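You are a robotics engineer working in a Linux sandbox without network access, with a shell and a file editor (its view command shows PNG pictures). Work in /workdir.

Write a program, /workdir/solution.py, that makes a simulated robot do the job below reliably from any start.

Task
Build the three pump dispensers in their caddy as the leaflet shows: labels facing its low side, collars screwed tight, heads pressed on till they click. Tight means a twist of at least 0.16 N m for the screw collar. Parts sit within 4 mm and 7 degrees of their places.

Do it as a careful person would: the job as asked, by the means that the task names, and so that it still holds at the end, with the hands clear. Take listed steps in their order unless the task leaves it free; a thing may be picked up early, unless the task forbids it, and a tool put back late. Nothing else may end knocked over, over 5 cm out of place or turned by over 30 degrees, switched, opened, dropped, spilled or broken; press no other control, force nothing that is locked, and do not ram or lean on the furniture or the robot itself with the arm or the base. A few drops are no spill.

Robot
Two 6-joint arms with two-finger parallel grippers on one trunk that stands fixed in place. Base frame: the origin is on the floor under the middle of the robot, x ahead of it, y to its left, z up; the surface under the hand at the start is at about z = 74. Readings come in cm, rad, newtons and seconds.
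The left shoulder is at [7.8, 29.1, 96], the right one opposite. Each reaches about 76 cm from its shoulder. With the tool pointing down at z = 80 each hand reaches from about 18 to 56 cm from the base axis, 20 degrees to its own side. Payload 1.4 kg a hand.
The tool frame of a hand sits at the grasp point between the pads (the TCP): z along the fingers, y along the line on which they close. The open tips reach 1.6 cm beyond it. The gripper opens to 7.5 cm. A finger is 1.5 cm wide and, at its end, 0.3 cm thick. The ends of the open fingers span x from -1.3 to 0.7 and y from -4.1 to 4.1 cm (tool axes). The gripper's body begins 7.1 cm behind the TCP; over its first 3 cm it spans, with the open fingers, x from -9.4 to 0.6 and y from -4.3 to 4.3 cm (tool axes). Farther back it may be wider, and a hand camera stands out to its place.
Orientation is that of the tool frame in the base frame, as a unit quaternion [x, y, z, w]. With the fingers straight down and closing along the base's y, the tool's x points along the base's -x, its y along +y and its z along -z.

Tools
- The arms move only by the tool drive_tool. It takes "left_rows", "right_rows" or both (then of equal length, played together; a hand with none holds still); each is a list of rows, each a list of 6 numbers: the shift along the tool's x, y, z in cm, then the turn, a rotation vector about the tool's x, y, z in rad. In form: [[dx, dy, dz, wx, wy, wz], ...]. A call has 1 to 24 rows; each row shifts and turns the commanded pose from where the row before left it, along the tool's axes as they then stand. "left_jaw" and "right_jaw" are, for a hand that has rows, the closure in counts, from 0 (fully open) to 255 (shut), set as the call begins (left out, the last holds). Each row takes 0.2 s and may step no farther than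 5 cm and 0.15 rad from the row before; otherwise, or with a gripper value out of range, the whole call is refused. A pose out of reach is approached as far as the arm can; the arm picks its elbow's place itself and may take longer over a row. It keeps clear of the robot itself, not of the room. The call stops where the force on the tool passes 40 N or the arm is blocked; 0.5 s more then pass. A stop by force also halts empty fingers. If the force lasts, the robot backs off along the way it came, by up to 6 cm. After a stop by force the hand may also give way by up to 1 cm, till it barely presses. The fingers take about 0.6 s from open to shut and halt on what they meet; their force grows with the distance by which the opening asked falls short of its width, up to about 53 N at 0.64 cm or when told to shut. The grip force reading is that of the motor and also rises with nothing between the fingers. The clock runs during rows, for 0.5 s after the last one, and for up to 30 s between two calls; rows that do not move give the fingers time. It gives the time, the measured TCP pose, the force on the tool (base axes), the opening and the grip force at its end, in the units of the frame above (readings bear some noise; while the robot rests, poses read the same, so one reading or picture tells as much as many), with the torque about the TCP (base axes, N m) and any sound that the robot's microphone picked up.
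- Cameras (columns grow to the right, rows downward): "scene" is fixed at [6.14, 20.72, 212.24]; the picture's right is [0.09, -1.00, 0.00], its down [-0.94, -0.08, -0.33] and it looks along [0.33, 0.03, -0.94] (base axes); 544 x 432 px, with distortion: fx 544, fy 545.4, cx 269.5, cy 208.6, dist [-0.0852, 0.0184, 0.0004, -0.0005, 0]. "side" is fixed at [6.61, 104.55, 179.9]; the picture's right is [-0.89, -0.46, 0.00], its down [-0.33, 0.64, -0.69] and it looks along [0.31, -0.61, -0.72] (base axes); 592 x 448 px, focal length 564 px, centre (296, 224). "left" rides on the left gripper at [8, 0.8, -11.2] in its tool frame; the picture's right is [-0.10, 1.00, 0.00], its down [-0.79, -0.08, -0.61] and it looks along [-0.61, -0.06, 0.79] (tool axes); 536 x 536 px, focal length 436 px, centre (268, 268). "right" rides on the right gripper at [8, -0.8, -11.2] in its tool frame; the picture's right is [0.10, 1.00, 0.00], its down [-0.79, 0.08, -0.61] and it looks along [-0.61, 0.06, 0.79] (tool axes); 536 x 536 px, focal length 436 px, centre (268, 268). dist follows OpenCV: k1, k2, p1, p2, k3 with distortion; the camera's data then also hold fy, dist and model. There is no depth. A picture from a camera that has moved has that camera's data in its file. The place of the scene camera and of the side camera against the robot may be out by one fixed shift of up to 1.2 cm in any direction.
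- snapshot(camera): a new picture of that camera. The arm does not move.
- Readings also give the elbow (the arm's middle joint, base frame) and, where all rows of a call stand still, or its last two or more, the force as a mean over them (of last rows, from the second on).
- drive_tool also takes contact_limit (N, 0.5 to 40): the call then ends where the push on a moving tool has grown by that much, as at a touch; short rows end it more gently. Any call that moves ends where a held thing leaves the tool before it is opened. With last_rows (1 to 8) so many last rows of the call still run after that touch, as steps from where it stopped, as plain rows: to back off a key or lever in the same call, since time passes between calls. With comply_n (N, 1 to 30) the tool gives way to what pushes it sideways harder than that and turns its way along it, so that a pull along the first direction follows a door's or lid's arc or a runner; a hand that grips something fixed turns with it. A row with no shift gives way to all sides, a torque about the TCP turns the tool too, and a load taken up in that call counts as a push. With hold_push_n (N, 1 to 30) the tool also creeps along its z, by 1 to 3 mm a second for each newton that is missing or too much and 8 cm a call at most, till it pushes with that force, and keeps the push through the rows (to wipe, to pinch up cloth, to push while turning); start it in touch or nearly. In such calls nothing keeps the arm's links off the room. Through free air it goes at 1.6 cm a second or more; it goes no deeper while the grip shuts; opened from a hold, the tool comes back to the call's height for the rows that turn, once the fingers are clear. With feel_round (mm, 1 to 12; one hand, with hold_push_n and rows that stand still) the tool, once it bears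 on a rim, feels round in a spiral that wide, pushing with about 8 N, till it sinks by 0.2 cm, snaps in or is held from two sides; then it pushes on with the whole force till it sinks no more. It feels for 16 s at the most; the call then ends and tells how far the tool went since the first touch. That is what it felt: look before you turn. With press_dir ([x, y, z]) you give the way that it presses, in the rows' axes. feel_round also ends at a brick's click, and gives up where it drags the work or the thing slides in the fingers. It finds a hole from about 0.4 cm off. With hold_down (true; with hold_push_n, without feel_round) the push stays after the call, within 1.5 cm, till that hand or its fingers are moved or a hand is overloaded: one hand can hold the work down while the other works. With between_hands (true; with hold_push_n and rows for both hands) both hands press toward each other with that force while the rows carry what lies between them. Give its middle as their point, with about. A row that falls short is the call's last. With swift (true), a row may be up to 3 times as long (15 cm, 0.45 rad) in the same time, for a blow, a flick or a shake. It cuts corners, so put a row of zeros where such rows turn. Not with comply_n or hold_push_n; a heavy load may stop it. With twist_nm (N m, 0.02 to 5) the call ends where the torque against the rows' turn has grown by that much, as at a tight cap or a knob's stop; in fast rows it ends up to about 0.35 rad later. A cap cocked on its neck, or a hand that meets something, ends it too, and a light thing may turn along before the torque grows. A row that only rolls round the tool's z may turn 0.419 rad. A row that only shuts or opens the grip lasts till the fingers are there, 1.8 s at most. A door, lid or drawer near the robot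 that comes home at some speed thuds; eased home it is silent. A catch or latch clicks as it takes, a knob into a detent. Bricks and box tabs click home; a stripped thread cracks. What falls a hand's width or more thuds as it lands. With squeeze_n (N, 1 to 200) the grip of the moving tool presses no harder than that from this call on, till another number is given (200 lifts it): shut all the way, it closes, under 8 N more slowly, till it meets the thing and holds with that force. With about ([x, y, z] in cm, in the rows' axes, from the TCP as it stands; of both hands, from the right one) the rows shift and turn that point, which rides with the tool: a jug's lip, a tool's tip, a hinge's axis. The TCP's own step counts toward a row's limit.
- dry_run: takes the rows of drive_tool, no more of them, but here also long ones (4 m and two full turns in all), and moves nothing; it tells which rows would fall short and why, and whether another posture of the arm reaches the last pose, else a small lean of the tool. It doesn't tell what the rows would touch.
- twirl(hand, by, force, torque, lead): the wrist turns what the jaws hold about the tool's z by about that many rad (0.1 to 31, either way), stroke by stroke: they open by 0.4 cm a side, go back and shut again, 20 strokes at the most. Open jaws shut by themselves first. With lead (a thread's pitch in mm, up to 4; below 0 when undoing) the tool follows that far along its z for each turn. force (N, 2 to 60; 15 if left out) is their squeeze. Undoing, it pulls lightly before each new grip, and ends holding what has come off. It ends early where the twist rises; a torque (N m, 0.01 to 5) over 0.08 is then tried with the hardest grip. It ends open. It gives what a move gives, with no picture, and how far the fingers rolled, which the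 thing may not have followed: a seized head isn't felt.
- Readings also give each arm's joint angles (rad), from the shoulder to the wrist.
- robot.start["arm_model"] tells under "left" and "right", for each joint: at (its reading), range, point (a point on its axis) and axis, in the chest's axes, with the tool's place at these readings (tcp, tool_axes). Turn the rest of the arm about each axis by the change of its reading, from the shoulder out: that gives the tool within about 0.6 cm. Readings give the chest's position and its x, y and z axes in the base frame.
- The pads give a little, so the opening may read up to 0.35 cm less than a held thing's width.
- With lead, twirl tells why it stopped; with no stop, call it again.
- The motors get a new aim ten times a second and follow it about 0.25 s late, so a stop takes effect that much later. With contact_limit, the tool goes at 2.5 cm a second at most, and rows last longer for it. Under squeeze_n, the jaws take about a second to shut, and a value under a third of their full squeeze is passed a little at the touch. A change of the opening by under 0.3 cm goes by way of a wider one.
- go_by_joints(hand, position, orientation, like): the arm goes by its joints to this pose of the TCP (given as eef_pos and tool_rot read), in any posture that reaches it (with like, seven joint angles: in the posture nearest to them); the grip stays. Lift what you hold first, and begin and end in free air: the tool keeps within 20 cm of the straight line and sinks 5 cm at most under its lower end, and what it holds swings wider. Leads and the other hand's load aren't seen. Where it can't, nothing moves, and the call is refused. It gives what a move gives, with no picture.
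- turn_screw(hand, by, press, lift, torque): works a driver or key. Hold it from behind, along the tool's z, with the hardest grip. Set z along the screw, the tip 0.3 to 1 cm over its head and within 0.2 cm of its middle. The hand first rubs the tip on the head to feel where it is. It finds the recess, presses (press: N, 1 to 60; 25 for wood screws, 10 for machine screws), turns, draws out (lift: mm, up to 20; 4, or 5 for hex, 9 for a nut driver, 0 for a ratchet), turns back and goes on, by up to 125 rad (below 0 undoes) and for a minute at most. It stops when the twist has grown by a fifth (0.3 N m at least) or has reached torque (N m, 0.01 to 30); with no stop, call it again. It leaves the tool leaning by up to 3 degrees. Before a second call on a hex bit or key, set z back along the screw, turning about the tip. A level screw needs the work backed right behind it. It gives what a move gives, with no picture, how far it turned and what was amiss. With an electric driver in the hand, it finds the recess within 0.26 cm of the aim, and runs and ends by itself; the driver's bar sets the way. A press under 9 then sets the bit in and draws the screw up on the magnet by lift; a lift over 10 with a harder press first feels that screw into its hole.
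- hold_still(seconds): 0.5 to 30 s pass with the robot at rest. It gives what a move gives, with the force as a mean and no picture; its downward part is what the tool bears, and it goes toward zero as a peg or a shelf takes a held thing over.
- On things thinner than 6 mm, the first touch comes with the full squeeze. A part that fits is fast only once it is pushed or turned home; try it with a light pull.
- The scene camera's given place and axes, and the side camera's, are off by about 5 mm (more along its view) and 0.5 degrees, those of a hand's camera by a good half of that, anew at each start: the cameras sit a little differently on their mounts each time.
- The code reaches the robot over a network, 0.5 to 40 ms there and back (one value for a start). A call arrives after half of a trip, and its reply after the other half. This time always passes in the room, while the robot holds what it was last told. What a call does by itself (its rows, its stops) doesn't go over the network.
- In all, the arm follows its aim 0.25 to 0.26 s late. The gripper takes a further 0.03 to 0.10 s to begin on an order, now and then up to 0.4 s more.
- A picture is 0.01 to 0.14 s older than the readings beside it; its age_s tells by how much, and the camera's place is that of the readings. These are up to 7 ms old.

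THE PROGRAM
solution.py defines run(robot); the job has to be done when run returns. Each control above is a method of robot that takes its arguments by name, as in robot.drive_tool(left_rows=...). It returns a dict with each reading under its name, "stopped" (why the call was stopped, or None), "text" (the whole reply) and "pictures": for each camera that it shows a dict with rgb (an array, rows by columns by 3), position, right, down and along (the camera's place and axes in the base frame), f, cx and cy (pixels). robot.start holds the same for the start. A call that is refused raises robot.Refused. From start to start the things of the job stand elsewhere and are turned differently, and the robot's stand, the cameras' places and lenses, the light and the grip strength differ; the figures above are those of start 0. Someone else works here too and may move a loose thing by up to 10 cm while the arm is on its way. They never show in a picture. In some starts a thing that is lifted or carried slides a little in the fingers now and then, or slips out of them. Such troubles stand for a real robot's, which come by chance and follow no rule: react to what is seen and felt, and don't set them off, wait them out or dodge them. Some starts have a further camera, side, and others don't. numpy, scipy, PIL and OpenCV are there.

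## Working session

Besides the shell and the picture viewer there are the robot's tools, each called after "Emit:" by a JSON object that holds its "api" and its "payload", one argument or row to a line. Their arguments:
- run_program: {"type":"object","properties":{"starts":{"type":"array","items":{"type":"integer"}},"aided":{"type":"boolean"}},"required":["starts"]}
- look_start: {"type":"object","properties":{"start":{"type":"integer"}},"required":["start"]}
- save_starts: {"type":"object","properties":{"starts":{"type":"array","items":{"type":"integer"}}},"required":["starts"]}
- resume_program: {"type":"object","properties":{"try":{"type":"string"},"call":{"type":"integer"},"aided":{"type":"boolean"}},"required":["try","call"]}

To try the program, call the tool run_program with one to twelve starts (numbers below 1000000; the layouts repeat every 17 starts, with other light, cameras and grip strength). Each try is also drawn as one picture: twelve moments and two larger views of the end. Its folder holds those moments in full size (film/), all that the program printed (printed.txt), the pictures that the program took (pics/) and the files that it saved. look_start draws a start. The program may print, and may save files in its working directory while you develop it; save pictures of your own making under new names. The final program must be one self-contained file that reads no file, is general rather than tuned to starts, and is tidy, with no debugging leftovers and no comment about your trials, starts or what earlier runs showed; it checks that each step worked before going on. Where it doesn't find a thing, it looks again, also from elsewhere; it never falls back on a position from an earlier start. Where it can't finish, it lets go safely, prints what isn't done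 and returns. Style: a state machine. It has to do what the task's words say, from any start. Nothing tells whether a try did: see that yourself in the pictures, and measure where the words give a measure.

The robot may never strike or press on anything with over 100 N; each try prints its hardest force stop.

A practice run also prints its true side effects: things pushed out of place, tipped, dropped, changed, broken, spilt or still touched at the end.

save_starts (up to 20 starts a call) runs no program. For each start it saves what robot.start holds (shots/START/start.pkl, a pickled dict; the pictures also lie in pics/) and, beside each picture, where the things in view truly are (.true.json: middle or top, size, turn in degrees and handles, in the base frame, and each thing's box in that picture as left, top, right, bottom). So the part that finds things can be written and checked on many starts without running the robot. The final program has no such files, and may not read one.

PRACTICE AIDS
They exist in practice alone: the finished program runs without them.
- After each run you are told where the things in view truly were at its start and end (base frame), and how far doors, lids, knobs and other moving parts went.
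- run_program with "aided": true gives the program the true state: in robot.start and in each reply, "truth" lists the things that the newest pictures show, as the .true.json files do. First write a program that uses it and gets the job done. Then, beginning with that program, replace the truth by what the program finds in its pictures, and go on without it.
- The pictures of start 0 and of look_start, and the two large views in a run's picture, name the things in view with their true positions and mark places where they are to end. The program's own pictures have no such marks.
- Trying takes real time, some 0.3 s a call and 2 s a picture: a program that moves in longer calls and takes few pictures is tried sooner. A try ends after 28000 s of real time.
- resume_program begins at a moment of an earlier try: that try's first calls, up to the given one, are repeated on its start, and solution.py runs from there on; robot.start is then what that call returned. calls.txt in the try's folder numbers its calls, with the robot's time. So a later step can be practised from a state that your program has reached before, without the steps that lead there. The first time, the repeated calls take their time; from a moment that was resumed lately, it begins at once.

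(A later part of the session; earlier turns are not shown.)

View /workdir/tmp/m1.png

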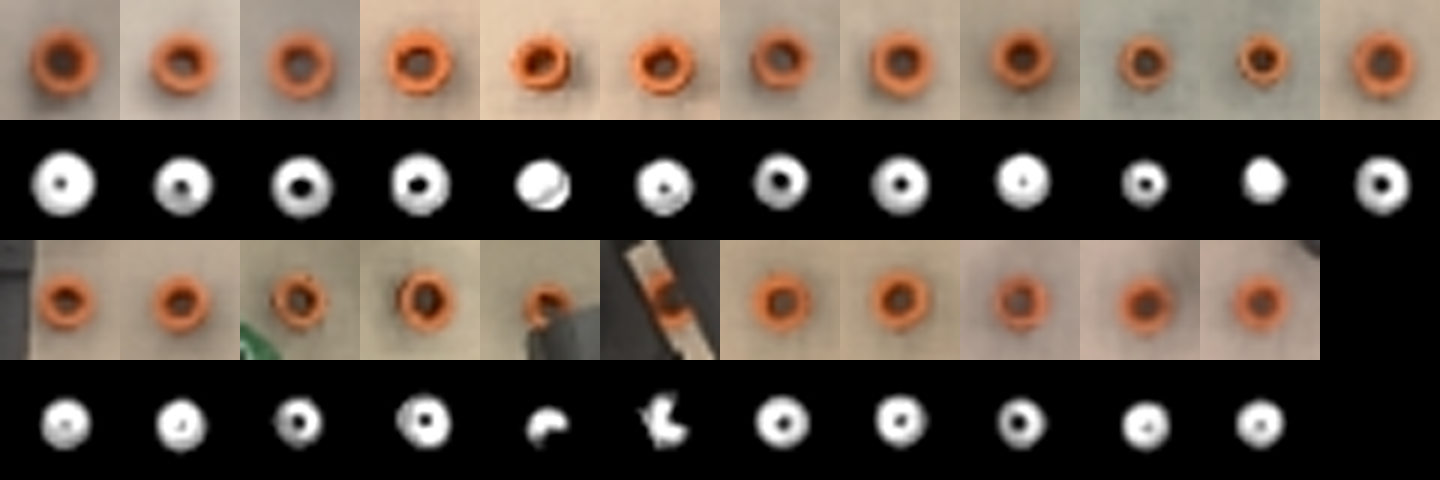

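```bash
cd /workdir && ls -la . src tmp dev runs && wc -l src/* && cat src/p1_geometry.py
```

```text
.:
total 44
drwxr-xr-x  9 agent agent 4096 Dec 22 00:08 .
drwxr-xr-x 22 root  root  4096 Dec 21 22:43 ..
drwxr-xr-x  2 agent agent 4096 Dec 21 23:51 dev
drwxr-xr-x  2 agent agent 4096 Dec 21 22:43 pics
drwxr-xr-x 12 agent agent 4096 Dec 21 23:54 runs
drwxr-xr-x 19 agent agent 4096 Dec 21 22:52 shots
-rw-r--r--  1 agent agent 6574 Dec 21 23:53 solution.py
drwxr-xr-x  2 agent agent 4096 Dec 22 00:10 src
drwxr-xr-x  3 agent agent 4096 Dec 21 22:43 start0
drwxr-xr-x  2 agent agent 4096 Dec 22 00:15 tmp

dev:
total 40
drwxr-xr-x 2 agent agent 4096 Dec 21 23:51 .
drwxr-xr-x 9 agent agent 4096 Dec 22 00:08 ..
-rw-r--r-- 1 agent agent 2044 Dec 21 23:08 ex1.py
-rw-r--r-- 1 agent agent 1846 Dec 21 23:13 ex2.py
-rw-r--r-- 1 agent agent  434 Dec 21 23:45 ex3.py
-rw-r--r-- 1 agent agent 2013 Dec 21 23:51 ex4.py
-rw-r--r-- 1 agent agent 2694 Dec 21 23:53 ex_base.py
-rw-r--r-- 1 agent agent 1867 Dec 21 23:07 kin0.py
-rw-r--r-- 1 agent agent 5240 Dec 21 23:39 vis0.py

runs:
total 48
drwxr-xr-x 12 agent agent 4096 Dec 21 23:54 .
drwxr-xr-x  9 agent agent 4096 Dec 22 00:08 ..
drwxr-xr-x  3 agent agent 4096 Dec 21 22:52 002_start1
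drwxr-xr-x  4 agent agent 4096 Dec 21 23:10 003_start0
drwxr-xr-x  4 agent agent 4096 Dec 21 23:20 004_start11
drwxr-xr-x  4 agent agent 4096 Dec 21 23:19 004_start12
drwxr-xr-x  4 agent agent 4096 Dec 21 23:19 004_start2
drwxr-xr-x  4 agent agent 4096 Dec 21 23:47 005_start19
drwxr-xr-x  4 agent agent 4096 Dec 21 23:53 006_start2
drwxr-xr-x  4 agent agent 4096 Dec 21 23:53 006_start5
drwxr-xr-x  4 agent agent 4096 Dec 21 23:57 007_start2
drwxr-xr-x  4 agent agent 4096 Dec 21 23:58 007_start5

src:
total 64
drwxr-xr-x 2 agent agent  4096 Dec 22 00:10 .
drwxr-xr-x 9 agent agent  4096 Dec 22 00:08 ..
-rw-r--r-- 1 agent agent  5743 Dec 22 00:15 p1_geometry.py
-rw-r--r-- 1 agent agent  5784 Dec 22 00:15 p2_shapes.py
-rw-r--r-- 1 agent agent  8058 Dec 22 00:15 p3_vision.py
-rw-r--r-- 1 agent agent  8546 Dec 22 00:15 p4_belief.py
-rw-r--r-- 1 agent agent 20294 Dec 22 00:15 p5_world.py

tmp:
total 210600
drwxr-xr-x 2 agent agent      4096 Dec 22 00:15 .
drwxr-xr-x 9 agent agent      4096 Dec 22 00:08 ..
-rw-r--r-- 1 agent agent      2717 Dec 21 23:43 arm1.py
-rw-r--r-- 1 agent agent      2566 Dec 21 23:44 arm2.py
-rw-r--r-- 1 agent agent   2521100 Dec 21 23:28 c11.png
-rw-r--r-- 1 agent agent   2431520 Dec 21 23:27 c12.png
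-rw-r--r-- 1 agent agent   2537781 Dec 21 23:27 c2.png
-rw-r--r-- 1 agent agent      3974 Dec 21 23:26 cal1.py
-rw-r--r-- 1 agent agent   1535834 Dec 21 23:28 cal11.pkl
-rw-r--r-- 1 agent agent   1876791 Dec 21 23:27 cal12.pkl
-rw-r--r-- 1 agent agent   1571344 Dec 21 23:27 cal2.pkl
-rw-r--r-- 1 agent agent      3175 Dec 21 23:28 cal2.py
-rw-r--r-- 1 agent agent       424 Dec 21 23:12 crop.py
-rw-r--r-- 1 agent agent 196609638 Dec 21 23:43 dims.pkl
-rw-r--r-- 1 agent agent      7508 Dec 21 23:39 dims.py
-rw-r--r-- 1 agent agent       609 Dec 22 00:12 ed.py
-rw-r--r-- 1 agent agent      3079 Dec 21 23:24 errfit.py
-rw-r--r-- 1 agent agent      3662 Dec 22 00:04 fing.py
-rw-r--r-- 1 agent agent       737 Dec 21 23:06 geo.py
-rw-r--r-- 1 agent agent   1048710 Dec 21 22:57 leaf0.png
-rw-r--r-- 1 agent agent      2023 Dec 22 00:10 lib.py
-rw-r--r-- 1 agent agent       396 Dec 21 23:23 logs.py
-rw-r--r-- 1 agent agent    438174 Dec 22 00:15 m1.png
-rw-r--r-- 1 agent agent   2488492 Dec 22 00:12 m2.png
-rw-r--r-- 1 agent agent   1452279 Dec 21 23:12 m3.png
-rw-r--r-- 1 agent agent       730 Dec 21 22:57 mont.py
-rw-r--r-- 1 agent agent       757 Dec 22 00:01 plot.py
-rw-r--r-- 1 agent agent       624 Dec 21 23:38 rect.py
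-rw-r--r-- 1 agent agent      1596 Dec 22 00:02 serv.py
-rw-r--r-- 1 agent agent     48425 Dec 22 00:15 sol_mod.py
-rw-r--r-- 1 agent agent      1048 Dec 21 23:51 stiff.py
-rw-r--r-- 1 agent agent       577 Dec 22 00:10 t_detect.py
-rw-r--r-- 1 agent agent       633 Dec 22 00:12 t_maps.py
-rw-r--r-- 1 agent agent      1046 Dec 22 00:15 t_seal.py
-rw-r--r-- 1 agent agent    975313 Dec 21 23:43 views.pkl
  179 src/p1_geometry.py
  114 src/p2_shapes.py
  169 src/p3_vision.py
  202 src/p4_belief.py
  381 src/p5_world.py
 1045 total
"""Builds three pump dispensers in their caddy.

One filter keeps the poses of the parts, the cameras and the errors of both arms, and every
picture refines it by fitting the known outlines of the parts. A state machine fetches the parts
in the leaflet's order, lines each one up by sight, seats it by feel and checks the result.

Lengths are in cm, angles in rad, forces in N and torques in N m.
"""
import itertools
import math
import re

import cv2
import numpy as np
from scipy.spatial import ConvexHull
from scipy.spatial.transform import Rotation

# ---------------------------------------------------------------------------------- geometry

TABLE = 74.0
EYE = np.eye(3)
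UP = EYE[2]
norm = np.linalg.norm


class Setback(Exception):
    """A step did not work as planned."""


def ramp(x, zero, one):
    return np.clip((x - zero) / (one - zero), 0, 1)


def wrap(angle, period=2 * math.pi):
    return (angle + period / 2) % period - period / 2


def cross_matrix(v):
    return np.array([[0, -v[2], v[1]], [v[2], 0, -v[0]], [-v[1], v[0], 0]])


def rotation(vector):
    return cv2.Rodrigues(np.array(vector, float))[0]


def rotvec(R):
    return Rotation.from_matrix(R).as_rotvec()


def turn(axis, angle):
    """Rotation about the x, y or z axis (0, 1, 2), for one angle or an array of them."""
    c, s = np.cos(angle), np.sin(angle)
    i, j = (axis + 1) % 3, (axis + 2) % 3
    R = np.zeros(np.shape(angle) + (3, 3))
    R[..., axis, axis] = 1
    R[..., i, i], R[..., i, j], R[..., j, i], R[..., j, j] = c, -s, s, c
    return R


def pose(R=EYE, p=(0, 0, 0)):
    """Homogeneous matrix, or an array of them."""
    T = np.zeros(max(R.shape[:-2], np.shape(p)[:-1], key=len) + (4, 4))
    T[..., :3, :3], T[..., :3, 3], T[..., 3, 3] = R, p, 1
    return T


def shift(p):
    return pose(EYE, p)


def standing(p, yaw=0.):
    return pose(turn(2, yaw), p)


def inverse(T):
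    R = np.swapaxes(T[..., :3, :3], -1, -2)
    return pose(R, -(R @ T[..., :3, 3:])[..., 0])


def apply(T, points):
    return np.asarray(points) @ T[:3, :3].T + T[:3, 3]


def yaw_of(T):
    return math.atan2(T[1, 0] - T[0, 1], T[0, 0] + T[1, 1])


def lean_of(T):
    return math.acos(min(1., T[2, 2]))


def blend(A, B, share):
    """The pose that lies a share of the straight way from A to B."""
    R = A[:3, :3] @ rotation(share * rotvec(A[:3, :3].T @ B[:3, :3]))
    return pose(R, A[:3, 3] + share * (B[:3, 3] - A[:3, 3]))


def gap(A, B):
    """Distance and angle between two poses."""
    cosine = (np.sum(A[:3, :3] * B[:3, :3]) - 1) / 2
    return norm(A[:3, 3] - B[:3, 3]), math.acos(max(-1., min(1., cosine)))


def tool_axes(heading, tilt, roll=0.):
    """Fingers that lean by tilt from straight down toward heading, rolled about themselves."""
    return turn(2, heading) @ turn(1, math.pi - tilt) @ turn(2, roll)


def grid(*axes):
    return [a.ravel() for a in np.meshgrid(*axes, indexing='ij')]


# -------------------------------------------------------------------------------- kinematics

SIDES = {'left': -1, 'right': 1}
SHOULDER, UPPER_ARM, FOREARM, ELBOW_OFFSET, WRIST = 2., 26.4, 24.5, 6., 7.4
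HAND = np.array([4.4, 0, 16.65])
LOWEST = np.array([-2.583, -1.535, .035, -1.535, .035, -2.059])
HIGHEST = np.array([3.019, 2.059, 3.054, 1.535, 3.106, 2.059])


def base_of(sign):
    return np.array([6., -30 * sign, 96])


def links(sign, q):
    """Axes and origins of the six links, and the TCP, for joint angles of shape (..., 6)."""
    q = np.moveaxis(q, -1, 0)
    R = [turn(2, sign * q[0])]
    R += [R[0] @ turn(1, pitch) for pitch in np.cumsum(q[1:4], axis=0)]
    R.append(R[3] @ turn(0, sign * (q[4] - math.pi / 2)))
    R.append(R[4] @ turn(2, sign * q[5]))
    steps = ((SHOULDER, 0, 0), (0, 0, UPPER_ARM), (-ELBOW_OFFSET, 0, FOREARM), (0, 0, WRIST),
             (0, 0, 0), HAND)
    p = [base_of(sign) + 0 * R[0][..., 0]]
    for axes, step in zip(R, steps):
        p.append(p[-1] + axes @ np.array(step, float))
    return R, p


def forward(sign, q):
    R, p = links(sign, q)
    return pose(R[5], p[6])


def backward(sign, T):
    """Joint angles for tool poses of shape (..., 4, 4); NaN where the arm is too short."""
    x, y, z = np.moveaxis(T[..., :3, 3] - T[..., :3, :3] @ HAND - base_of(sign), -1, 0)
    heading = np.arctan2(y, x)
    R = turn(2, -heading) @ T[..., :3, :3]
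    pitch = np.arctan2(R[..., 0, 2], R[..., 2, 2]) % (2 * math.pi)
    R = turn(1, -pitch) @ R
    swing = np.arctan2(-R[..., 1, 2], R[..., 2, 2])
    R = turn(0, -swing) @ R
    out, up = np.hypot(x, y) - SHOULDER - WRIST * np.sin(pitch), z - WRIST * np.cos(pitch)
    lower = math.hypot(FOREARM, ELBOW_OFFSET)
    cosine = (out ** 2 + up ** 2 - UPPER_ARM ** 2 - lower ** 2) / (2 * UPPER_ARM * lower)
    bend = np.arccos(np.where(abs(cosine) <= 1, cosine, np.nan))
    lift = np.arctan2(out, up) - np.arctan2(lower * np.sin(bend), UPPER_ARM + lower * cosine)
    elbow = bend + math.atan2(ELBOW_OFFSET, FOREARM)
    return np.stack([sign * heading, lift, elbow, pitch - lift - elbow, sign * swing + math.pi / 2,
                     sign * np.arctan2(R[..., 1, 0], R[..., 0, 0])], -1)


def joint_axes(sign, R):
    return np.array([sign * UP, R[1][:, 1], R[2][:, 1], R[3][:, 1], sign * R[4][:, 0],
                     sign * R[5][:, 2]])


def weight_torques(sign, q):
    """Torque of the arm's own weight about each joint."""
    R, p = links(sign, q)
    middles = np.array([p[0], (p[1] + p[2]) / 2, (p[2] + p[3]) / 2, (p[3] + p[4]) / 2,
                        p[4] + 2 * R[5][:, 2], p[4] + R[5] @ [.5, 0, 7.5]])
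    weights = np.array([0, 1.3, 1., .45, .4, .6]) * .0981
    levers = np.array([weights[j:] @ (middles[j:] - p[j]) for j in range(6)])
    return np.sum(np.cross(UP, levers) * joint_axes(sign, R), 1)
```

```bash
cd /workdir && cat src/p2_shapes.py
```

```text
# ------------------------------------------------------------------------------------ shapes

def ring(z, half, corner=None):
    """A circle, or a square with round corners, at height z."""
    a = (np.arange(40) + .5) * math.pi / 20
    corner = half if corner is None else corner
    around = np.c_[np.cos(a), np.sin(a)]
    return np.c_[(half - corner) * np.sign(around) + corner * around, np.full(40, float(z))]


def loft(*rings):
    return np.vstack([ring(*r) for r in rings])


def box(x0, x1, y0, y1, z0, z1):
    return np.array(list(itertools.product((x0, x1), (y0, y1), (z0, z1))), float)


def prism(half, profile):
    """A profile in y and z, drawn out along x."""
    return np.array([(x, y, z) for x in (-half, half) for y, z in profile], float)


class Piece:
    """A convex solid."""

    def __init__(self, points):
        self.points = points
        self.planes = np.unique(np.round(ConvexHull(points).equations, 5), axis=0)
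        self.middle = (points.min(0) + points.max(0)) / 2
        self.half = np.ptp(points, axis=0) / 2
        self.radius = norm(points - self.middle, axis=1).max()
        spare = norm(self.half[:2]) - norm((points - self.middle)[:, :2], axis=1).max()
        self.corner = min(spare / (math.sqrt(2) - 1), *self.half[:2])

    def hit(self, origin, rays, grow=0.):
        """Multiple of each ray at which it enters the solid, or infinity."""
        entry = np.full(len(rays), np.inf)
        to = self.middle - origin
        miss = to @ to - (rays @ to) ** 2 / np.einsum('ij,ij->i', rays, rays)
        near = np.flatnonzero(miss < (self.radius + grow) ** 2)
        if len(near):
            rate = rays[near] @ self.planes[:, :3].T + 1e-12
            cut = (grow - self.planes[:, :3] @ origin - self.planes[:, 3]) / rate
            first = np.where(rate < 0, cut, -np.inf).max(1)
            last = np.where(rate > 0, cut, np.inf).min(1)
            entry[near] = np.where((first < last) & (last > 0), first, np.inf)
        return entry

    def distance(self, points):
        """Distance of points from the solid's bounding box, with its upright edges rounded."""
        d = abs(points - self.middle) - self.half
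        x, y, z = d[:, 0] + self.corner, d[:, 1] + self.corner, d[:, 2]
        side = np.hypot(np.maximum(x, 0), np.maximum(y, 0)) + np.minimum(np.maximum(x, y), 0)
        side -= self.corner
        return np.hypot(np.maximum(side, 0), np.maximum(z, 0)) + np.minimum(np.maximum(side, z), 0)


class Shape:
    """Convex pieces of one colour. The outline repeats after a turn by period (0: it is round)."""

    def __init__(self, colour, solids, period=0., blocks=None):
        self.colour, self.period = colour, period
        self.pieces = [Piece(s) for s in solids]
        self.blocks = self.pieces if blocks is None else [Piece(b) for b in blocks]
        points = np.vstack(solids)
        self.middle = (points.min(0) + points.max(0)) / 2
        self.radius = norm(points - self.middle, axis=1).max()
        self.height = points[:, 2].max()


def finger_shape(side):
    sections = ((1.44, .55, 1.46, -.22, .01, .26), (1.34, .56, 1.42, -.56, .01, .3),
                (-1.28, .57, .02, -1.85, .01, .755), (-5.62, .6, -4.22, -5.64, .27, 2.54),
                (-7., .6, -7., -9., .27, 2.8))
    rings = [np.array([(x0, inner, z0), (x0, outer, z0), (x1, inner, z1), (x1, inner + .25, z1)])
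             * (1, side, 1) for z0, x0, z1, x1, inner, outer in sections]
    return Shape('dark', [np.vstack(rings[:3]), np.vstack(rings[2:4]), np.vstack(rings[3:])])


COLOURS = ('green', 'brown', 'blue')
POCKETS = (-8., 0., 8.)
RACK_HOLES = (-6., 0., 6.)
CADDY_FLOOR, BOTTLE_TOP, RACK_TOP, PUMP_TIP = .6, 12.2, 12., -11.15
BOTTLE = [loft((0, 2.32, 1.), (.2, 2.51, 1.14), (9.2, 2.51, 1.14), (9.55, 2.36, 1.1), (10.4, 1.1)),
          loft((10.3, 1.21), (12.1, 1.21), (12.15, 1.17))]
SHAPES = {
    **{colour: Shape(colour, BOTTLE, math.pi / 2) for colour in COLOURS},
    'seal': Shape('orange', [loft((0, .9), (.8, .9)), loft((.8, 1.21), (1.2, 1.21), (1.25, 1.15))]),
    'pump': Shape('white', [loft((PUMP_TIP, .26), (-3.8, .26)),
                            loft((-3.9, .26), (-3, .6), (0, .6)), loft((0, 1.19), (.18, 1.19)),
                            loft((.1, .745), (1.87, .745), (1.97, .65)),
                            loft((1.9, .335), (3.9, .335), (3.95, .29))]),
    'collar': Shape('dark', [loft((0, 1.59), (2.07, 1.59), (2.2, 1.46))]),
    'head': Shape('dark', [loft((0, 1.08), (.95, 1.08)),
                           loft((.9, 1.08), (1.73, 1.245), (2., 1.245), (2.1, 1.17)),
                           box(-.35, .35, -3.7, -1, 1.4, 1.92),
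                           prism(.35, ((-3.6, 1.4), (-3.7, 1.92), (-4.34, 1.4), (-4.1, 1.3)))],
                  2 * math.pi),
    'caddy': Shape('wood', [box(-11.7, 11.7, -3.53, 2.9, 0, 3.92),
                            prism(11.7, ((2.7, 0), (3.53, 0), (3.53, 6.15), (2.95, 6.15),
                                         (2.7, 5.85)))], 2 * math.pi),
    'rack': Shape('rack', [box(-10, 10, -1.98, 1.98, 10.75, 11.97),
                           box(-10, -8.8, -1.98, 1.98, 0, 10.85), box(8.8, 10, -1.98, 1.98, 0, 10.85),
                           box(-10, 10, -3.42, 3.42, 0, .38)], math.pi),
    'leaflet': Shape('paper', [prism(21.2, ((0, 0), (15.3, 26), (15.6, 26), (.4, 0)))], 2 * math.pi,
                     [box(-22, 22, 2.5 * k - .5, 20, 0, 4.33 * k + 4.33) for k in range(6)]),
}
FINGERS = {side: finger_shape(side) for side in (1, -1)}
PALM = Shape('dark', [box(-9.4, .6, -4.8, 4.8, -10, -6.7), loft((-21, 3), (-9, 3)) - (4.4, 0, 0)])
LENS = Shape('dark', [box(6.9, 11.2, -2.5, 2.5, -14, -10), box(-2, 8, -1.3, 1.3, -14, -10.5)])
TRUNK = Shape('dark', [box(-7.5, 16.7, -42.5, 42.5, 81, 89.5), loft((89, 4.5), (160, 4.5))])
```

```bash
cd /workdir && cat src/p3_vision.py src/p4_belief.py
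```

```text
# ------------------------------------------------------------------------------------ vision

class View:
    """A camera's lens at a pose whose axes are the picture's right, down and along."""

    def __init__(self, picture, T):
        self.R, self.p = T[:3, :3], T[:3, 3]
        self.focal = np.array([picture['f'], picture.get('fy', picture['f'])])
        self.centre = np.array([picture['cx'], picture['cy']]) - .5
        self.distortion = picture.get('dist')
        self.size = np.array(picture['rgb'].shape[1::-1])

    def distort(self, xy):
        if self.distortion is None:
            return xy
        k1, k2, p1, p2, k3 = self.distortion
        x, y = xy[..., 0], xy[..., 1]
        r = np.minimum(x * x + y * y, 1.)
        gain = 1 + r * (k1 + r * (k2 + r * k3))
        return np.stack([x * gain + 2 * p1 * x * y + p2 * (r + 2 * x * x),
                         y * gain + p1 * (r + 2 * y * y) + 2 * p2 * x * y], -1)

    def project(self, points):
        q = (points - self.p) @ self.R
        return self.distort(q[..., :2] / np.maximum(q[..., 2:], .05)) * self.focal + self.centre

    def depth(self, points):
        return (points - self.p) @ self.R[:, 2]

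    def scale(self, point):
        """Pixels for each cm at that point."""
        return self.focal[0] / max(self.depth(point), 2.)

    def inside(self, pixels, border=4):
        return np.all((pixels > border) & (pixels < self.size - 1 - border), -1)

    def on_level(self, pixels, z):
        """Where the rays of these pixels meet the level z; far off if they don't."""
        seen = (np.asarray(pixels, float) - self.centre) / self.focal
        xy = seen
        for _ in range(4):
            xy = xy + seen - self.distort(xy)
        rays = xy @ self.R[:, :2].T + self.R[:, 2]
        reach = (z - self.p[2]) / (rays[..., 2:] + 1e-9)
        return self.p + rays * np.where(reach > 0, reach, 1e3)

    def slopes(self, points, normals):
        """How fast the pixels of points move along their normals with a twist of the points."""
        moved = self.project(points + .01 * EYE[:, None]) - self.project(points)
        pull = np.einsum('kij,ij->ik', moved, normals) / .01
        return np.c_[pull, np.cross(points, pull)]


def outline(shape, T, view, spacing=2.5):
    """Points on a shape's outline, in its own frame, and their outward normals in the picture."""
    points, normals = [np.zeros((0, 3))], [np.zeros((0, 2))]
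    eye = apply(inverse(T), view.p)
    for piece in shape.pieces:
        corners = apply(T, piece.points)
        if view.depth(corners).min() < .5:
            continue
        pixels = view.project(corners)
        start = cv2.convexHull(pixels.astype(np.float32), returnPoints=False).ravel()
        end = np.roll(start, -1)
        edges = pixels[end] - pixels[start]
        lengths = norm(edges, axis=1) + 1e-9
        way = np.r_[0, np.cumsum(lengths)]
        count = int(np.clip(way[-1] / spacing, 8, 240))
        at = (np.arange(count) + .5) * way[-1] / count
        k = np.searchsorted(way, at) - 1
        share = ((at - way[k]) / lengths[k])[:, None]
        found = piece.points[start[k]] * (1 - share) + piece.points[end[k]] * share
        free = np.ones(count, bool)
        for other in shape.pieces:
            if other is not piece:
                free &= np.isinf(other.hit(eye, found - eye, .02))
        points.append(found[free])
        normals.append((edges[k, ::-1] * (1, -1) / lengths[k, None])[free])
    return np.vstack(points), np.vstack(normals)


def sample(image, pixels):
    pixels = np.asarray(pixels, np.float32)
    flat = pixels.reshape(-1, pixels.shape[-2], 2)
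    values = cv2.remap(image, flat, None, cv2.INTER_LINEAR, borderMode=cv2.BORDER_REPLICATE)
    return values.reshape(pixels.shape[:-1] + image.shape[2:])


def commonest_colour(pixels):
    """The colour that most of the brighter pixels share."""
    logs = np.log(pixels + 1.)
    logs = logs[logs.mean(1) > np.percentile(logs.mean(1), 80) - .6]
    hues = np.diff(logs, axis=1)
    trials = hues[::max(1, len(hues) // 80)]
    close = norm(trials[:, None] - hues, axis=2) < .03
    return np.exp(np.median(logs[close[close.sum(1).argmax()]], axis=0)) - 1


class Photo:
    """A picture, balanced so that the table is grey, and its maps of the parts' colours."""

    def __init__(self, rgb, table_colour):
        self.image = rgb.astype(np.float32) / np.float32(table_colour)
        r, g, b = cv2.split(cv2.GaussianBlur(self.image, (0, 0), .6))
        total = r + g + b + .1
        self.light, self.red, self.yellow = (r + g + b) / 3, (r - g) / total, (g - b) / total
        self.maps = {}

    def map(self, colour):
        if colour not in self.maps:
            self.maps[colour] = self.likeness(colour).astype(np.float32)
        return self.maps[colour]

    def likeness(self, colour):
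        light, red, yellow = self.light, self.red, self.yellow
        if colour == 'orange':
            return ramp(red, .07, .17) * ramp(red - 1.15 * yellow, -.01, .03)
        if colour == 'brown':
            return ramp(red, .03, .09) * ramp(red - 1.15 * yellow, -.03, .01) * ramp(light, .8, .55)
        if colour == 'wood':
            return (ramp(yellow, .02, .055) * ramp(yellow - 1.05 * red, -.01, .01)
                    * ramp(red, 0, .02))
        if colour == 'rack':
            return ramp(red, .04, .09) * ramp(red - .7 * yellow, -.01, .015)
        if colour == 'green':
            return ramp(red, -.04, -.1) * ramp(yellow, -.05, 0)
        if colour == 'blue':
            return ramp(yellow, -.06, -.13) * ramp(red, -.01, -.05)
        if colour == 'dark':
            return ramp(light, .75, .4) * ramp(np.hypot(red, yellow + .015), .11, .06)
        if colour == 'table':
            return ramp(light, .4, .6) * ramp(np.hypot(red, yellow), .04, .02) * (1 - self.map('paper'))
        if colour == 'paper':
            return ramp(light, .6, .8) * ramp(red + yellow, -.01, -.025)
        return (ramp(light, .4, .6) * ramp(red + yellow, 0, -.03)
                * ramp(np.hypot(red, yellow + .02), .09, .05))

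    def edges(self, colour, pixels, normals, reach):
        """Offset along each normal to where the colour ends, and how clear that edge is."""
        steps = np.arange(-int(2 * reach) - 8, int(2 * reach) + 9) / 2
        lines = pixels[:, None] + steps[:, None] * normals[:, None]
        aside = normals[:, None, ::-1] * (-.6, .6)
        colours = (sample(self.image, lines + aside) + sample(self.image, lines - aside)) / 2
        sums = np.cumsum(sample(self.map(colour), lines), 1)
        at = np.arange(8, len(steps) - 8)
        drop = (sums[:, at - 2] - sums[:, at - 7] - sums[:, at + 6] + sums[:, at + 1]) / 5
        contrast = norm(colours[:, at + 1] - colours[:, at - 1], axis=2)
        best = (np.maximum(drop, 0) * contrast * (1 - .4 * (steps[at] / (reach + 1)) ** 2)).argmax(1)
        row = np.arange(len(pixels))
        near = at[best, None] + np.arange(-3, 4)
        change = colours[row, near[:, -1]] - colours[row, near[:, 0]]
        slope = colours[row[:, None], near + 1] - colours[row[:, None], near - 1]
        mass = np.maximum(np.einsum('ijk,ik->ij', slope, change), 0) ** 2 + 1e-15
        clear = ramp(drop[row, best], .15, .45) * ramp(contrast[row, best], .02, .08)
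        return (mass * steps[near]).sum(1) / mass.sum(1), clear

    def search(self, colour, pixels, normals, window, blocked):
        """Shifts of an outline within a window, and how well it borders the colour at each."""
        step = max(1., window / 14)
        shifts = np.c_[tuple(grid(*[np.arange(-int(window / step), int(window / step) + 1)] * 2))]
        every = 1 + len(pixels) // 100
        lines = pixels[::every] + step * shifts[:, None]
        reach = normals[::every] * (.5 + step)
        inner, outer = (sample(self.map(colour), lines + k * reach) for k in (-1, 1))
        usable = 1 - sample(blocked, lines)
        score = ((inner - outer) * usable).sum(1) / np.maximum(usable.sum(1), .7 * usable.shape[1])
        return step * shifts, score


# ------------------------------------------------------------------------------------ belief

def spread(level, height, lean, yaw):
    return np.array([level, level, height, lean, lean, yaw])


class Belief:
    """Mean and covariance of all that is uncertain."""

    def __init__(self):
        self.x, self.P = np.zeros(0), np.zeros((0, 0))

    def allot(self, deviations, means=0.):
        cells = slice(len(self.x), len(self.x) + len(deviations))
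        self.x, self.P = np.pad(self.x, (0, len(deviations))), np.pad(self.P, (0, len(deviations)))
        self.fade(cells, 0., deviations)
        self.x[cells] = means
        return cells

    def fade(self, cells, kept, deviations):
        """Keeps a share of what is known of these cells and adds new doubt."""
        self.x[cells] *= kept
        self.P[cells] *= kept
        self.P[:, cells] *= kept
        self.P[cells, cells] += np.diag(np.square(deviations))


class Evidence:
    """Errors measured along rows of twists, each group with the Jacobian of its twist."""

    def __init__(self, groups):
        self.J = np.vstack([J for J, _, _, _ in groups])
        self.M = np.zeros((len(self.J),) * 2)
        self.b = np.zeros(len(self.J))
        for k, (_, rows, errors, weights) in enumerate(groups):
            at = slice(6 * k, 6 * k + 6)
            self.M[at, at], self.b[at] = (rows.T * weights) @ rows, rows.T @ (weights * errors)

    def fuse(self, mean, P, around):
        """Kalman update of mean and P by evidence that was gathered at the state around."""
        PJ = P @ self.J.T
        gain = np.linalg.solve(np.eye(len(self.b)) + self.J @ PJ @ self.M, PJ.T).T
        P = P - gain @ self.M @ PJ.T
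        return mean + gain @ (self.b + self.M @ self.J @ (around - mean)), (P + P.T) / 2


def twist_rows(axes, origin):
    """Twists about the base's origin of shifts along, and turns about, axes at an origin."""
    rows = np.zeros((6, 6))
    rows[:3, :3], rows[:3, 3:], rows[3:, 3:] = axes, cross_matrix(origin) @ axes, axes
    return rows


class Node:
    """A frame with an uncertain pose on a parent frame, or on the base."""

    def __init__(self, belief, parent=None, T=np.eye(4), deviations=np.zeros(6)):
        self.belief, self.cells = belief, belief.allot(deviations)
        self.parent, self.anchor = parent, T

    def put(self, parent, T, deviations):
        self.parent, self.anchor = parent, T
        self.belief.fade(self.cells, 0., deviations)

    def loosen(self, deviations):
        self.belief.fade(self.cells, 1., deviations)

    def local(self, x=None):
        error = (self.belief.x if x is None else x)[self.cells]
        return pose(rotation(error[3:]) @ self.anchor[:3, :3], self.anchor[:3, 3] + error[:3])

    def frame(self, x):
        """Pose in the base frame, and the Jacobian of its twist."""
        above, J = self.parent.frame(x) if self.parent else (np.eye(4), np.zeros((6, len(x))))
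        T, J = above @ self.local(x), J.copy()
        J[:, self.cells] = twist_rows(above[:3, :3], T[:3, 3])
        return T, J

    def at(self, x):
        return self.parent.at(x) @ self.local(x) if self.parent else self.local(x)

    @property
    def T(self):
        return self.at(self.belief.x)

    @property
    def p(self):
        return self.T[:3, 3]

    def root(self):
        return self.parent.root() if self.parent else self


class Thing(Node):
    """Something that can be seen, hide other things and be in the way."""

    def __init__(self, belief, kind, shape=None):
        super().__init__(belief)
        self.kind, self.shape = kind, shape or SHAPES[kind]
        self.located = self.doubted = self.fitted = False
        self.quality = 0.

    def put(self, parent, T, deviations):
        super().put(parent, T, deviations)
        self.located, self.doubted = True, False

    def attach(self, parent, deviations):
        """Changes the parent and leaves the thing where it is."""
        self.put(parent, inverse(parent.T) @ self.T if parent else self.T, deviations)


class Tool:
    """The true pose of a hand: its joints' readings and a learnt model of their errors."""

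    MIDDLE = np.array([.5, .3, 1.5, 1.1, 1.57, 0])
    DRIFT = np.array([1.5, 1.5, 1.5, 2., 2., 2.5]) * 1e-3
    # Means and deviations in mrad: offset, gain, bow, sag, backlash and wind-up of each joint.
    MEANS = np.array([[0] * 6, [0] * 6, [0] * 6, [0, .8, 1.1, 8, 20, 0], [0, 0, 0, 1.8, .6, 0],
                      [-2.5, -.7, -.2, -1, -1.8, -1.8]])
    DEVIATIONS = np.array([[12, 12, 12, 40, 40, 50], [7] * 6, [7] * 6, [0, 2, 3, 8, 8, 8],
                           [0, 0, 1, 1.5, 1.5, 1.5], [1] * 6])

    def __init__(self, belief, side):
        self.belief, self.side, self.sign = belief, side, SIDES[side]
        self.cells = belief.allot(self.DEVIATIONS.ravel() * 1e-3, self.MEANS.ravel() * 1e-3)
        self.drift = belief.allot(self.DRIFT)
        self.base = Node(belief, None, pose(turn(1, -.012), base_of(self.sign)),
                         np.array([.7, .5, .5, .008, .01, .008]))
        self.fingers = {side: Thing(belief, 'finger', FINGERS[side]) for side in FINGERS}
        self.palm, self.lens = Thing(belief, 'palm', PALM), Thing(belief, 'lens', LENS)
        for body in (self.palm, self.lens):
            body.put(self, np.eye(4), np.zeros(6))
        self.q = self.opening = self.terms = self.cache = self.balls = None

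    def update(self, q, lag, opening):
        if self.q is not None:
            kept = math.exp(-norm(q - self.q) / .8)
            self.belief.fade(self.drift, kept, self.DRIFT * math.sqrt(1 - kept ** 2))
        self.q, self.opening, self.cache = q, opening, None
        load = weight_torques(self.sign, q)
        self.terms = np.array([np.ones(6), np.sin(q - self.MIDDLE), 1 - np.cos(q - self.MIDDLE),
                               load, np.tanh(load / [1, .1, .1, .05, .03, .01]),
                               np.tanh(lag / .006)])
        self.balls = self.arm_balls(q)
        for side, finger in self.fingers.items():
            finger.put(self, shift((0, side * opening / 2, 0)), np.array([0, .008, 0, 0, 0, 0]))

    def errors(self, x):
        """The joints' errors at this posture, and what carries the ideal arm onto the true one."""
        offsets = (x[self.cells].reshape(6, 6) * self.terms).sum(0) + x[self.drift]
        return offsets, self.base.local(x) @ shift(-base_of(self.sign))

    def frame(self, x):
        key = x[self.cells.start:self.base.cells.stop].tobytes()
        if self.cache is None or self.cache[0] != key:
            offsets, carry = self.errors(x)
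            R, p = links(self.sign, self.q + offsets)
            axes = joint_axes(self.sign, R) @ carry[:3, :3].T
            twists = np.c_[np.cross(apply(carry, p[:6]), axes), axes].T
            J = self.base.frame(x)[1]
            J[:, self.drift] = twists
            J[:, self.cells] = np.hstack([twists * term for term in self.terms])
            self.cache = key, carry @ pose(R[5], p[6]), J
        return self.cache[1:]

    def at(self, x):
        return self.frame(x)[0]

    @property
    def T(self):
        return self.at(self.belief.x)

    def root(self):
        return self

    def twists(self, point):
        """Shift of a point on the hand, and its turn, for each joint: 6 by 6."""
        J = self.frame(self.belief.x)[1][:, self.drift]
        return np.vstack([J[:3] - cross_matrix(point) @ J[3:], J[3:]])

    def pose_at(self, q):
        offsets, carry = self.errors(self.belief.x)
        return carry @ forward(self.sign, q + offsets)

    def joints_for(self, T):
        offsets, carry = self.errors(self.belief.x)
        return backward(self.sign, inverse(carry) @ T) - offsets

    def arm_balls(self, q):
        """Centres (..., n, 3) and radii of balls that cover the arm up to the wrist."""
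        offsets, carry = self.errors(self.belief.x)
        R, p = links(self.sign, q + offsets)
        knee = p[2] + R[2] @ np.array([-ELBOW_OFFSET, 0, 0])
        balls = [(p[1] + share * (p[2] - p[1]), 4.2) for share in (0, .25, .5, .75)]
        balls += [(p[2], 5.), (knee + 1.5 * R[2][..., 2], 4.8)]
        balls += [(knee + share * (p[3] - knee), 3.4) for share in (.3, .5, .7, .85)]
        balls += [(p[3], 4.), (p[4] - 6 * R[3][..., 0], 4.2), (p[4] - 4 * R[3][..., 0]
                                                               - 4 * R[3][..., 2], 3.)]
        centres = np.stack([centre for centre, _ in balls], -2)
        return apply(carry, centres), np.array([radius for _, radius in balls])
```

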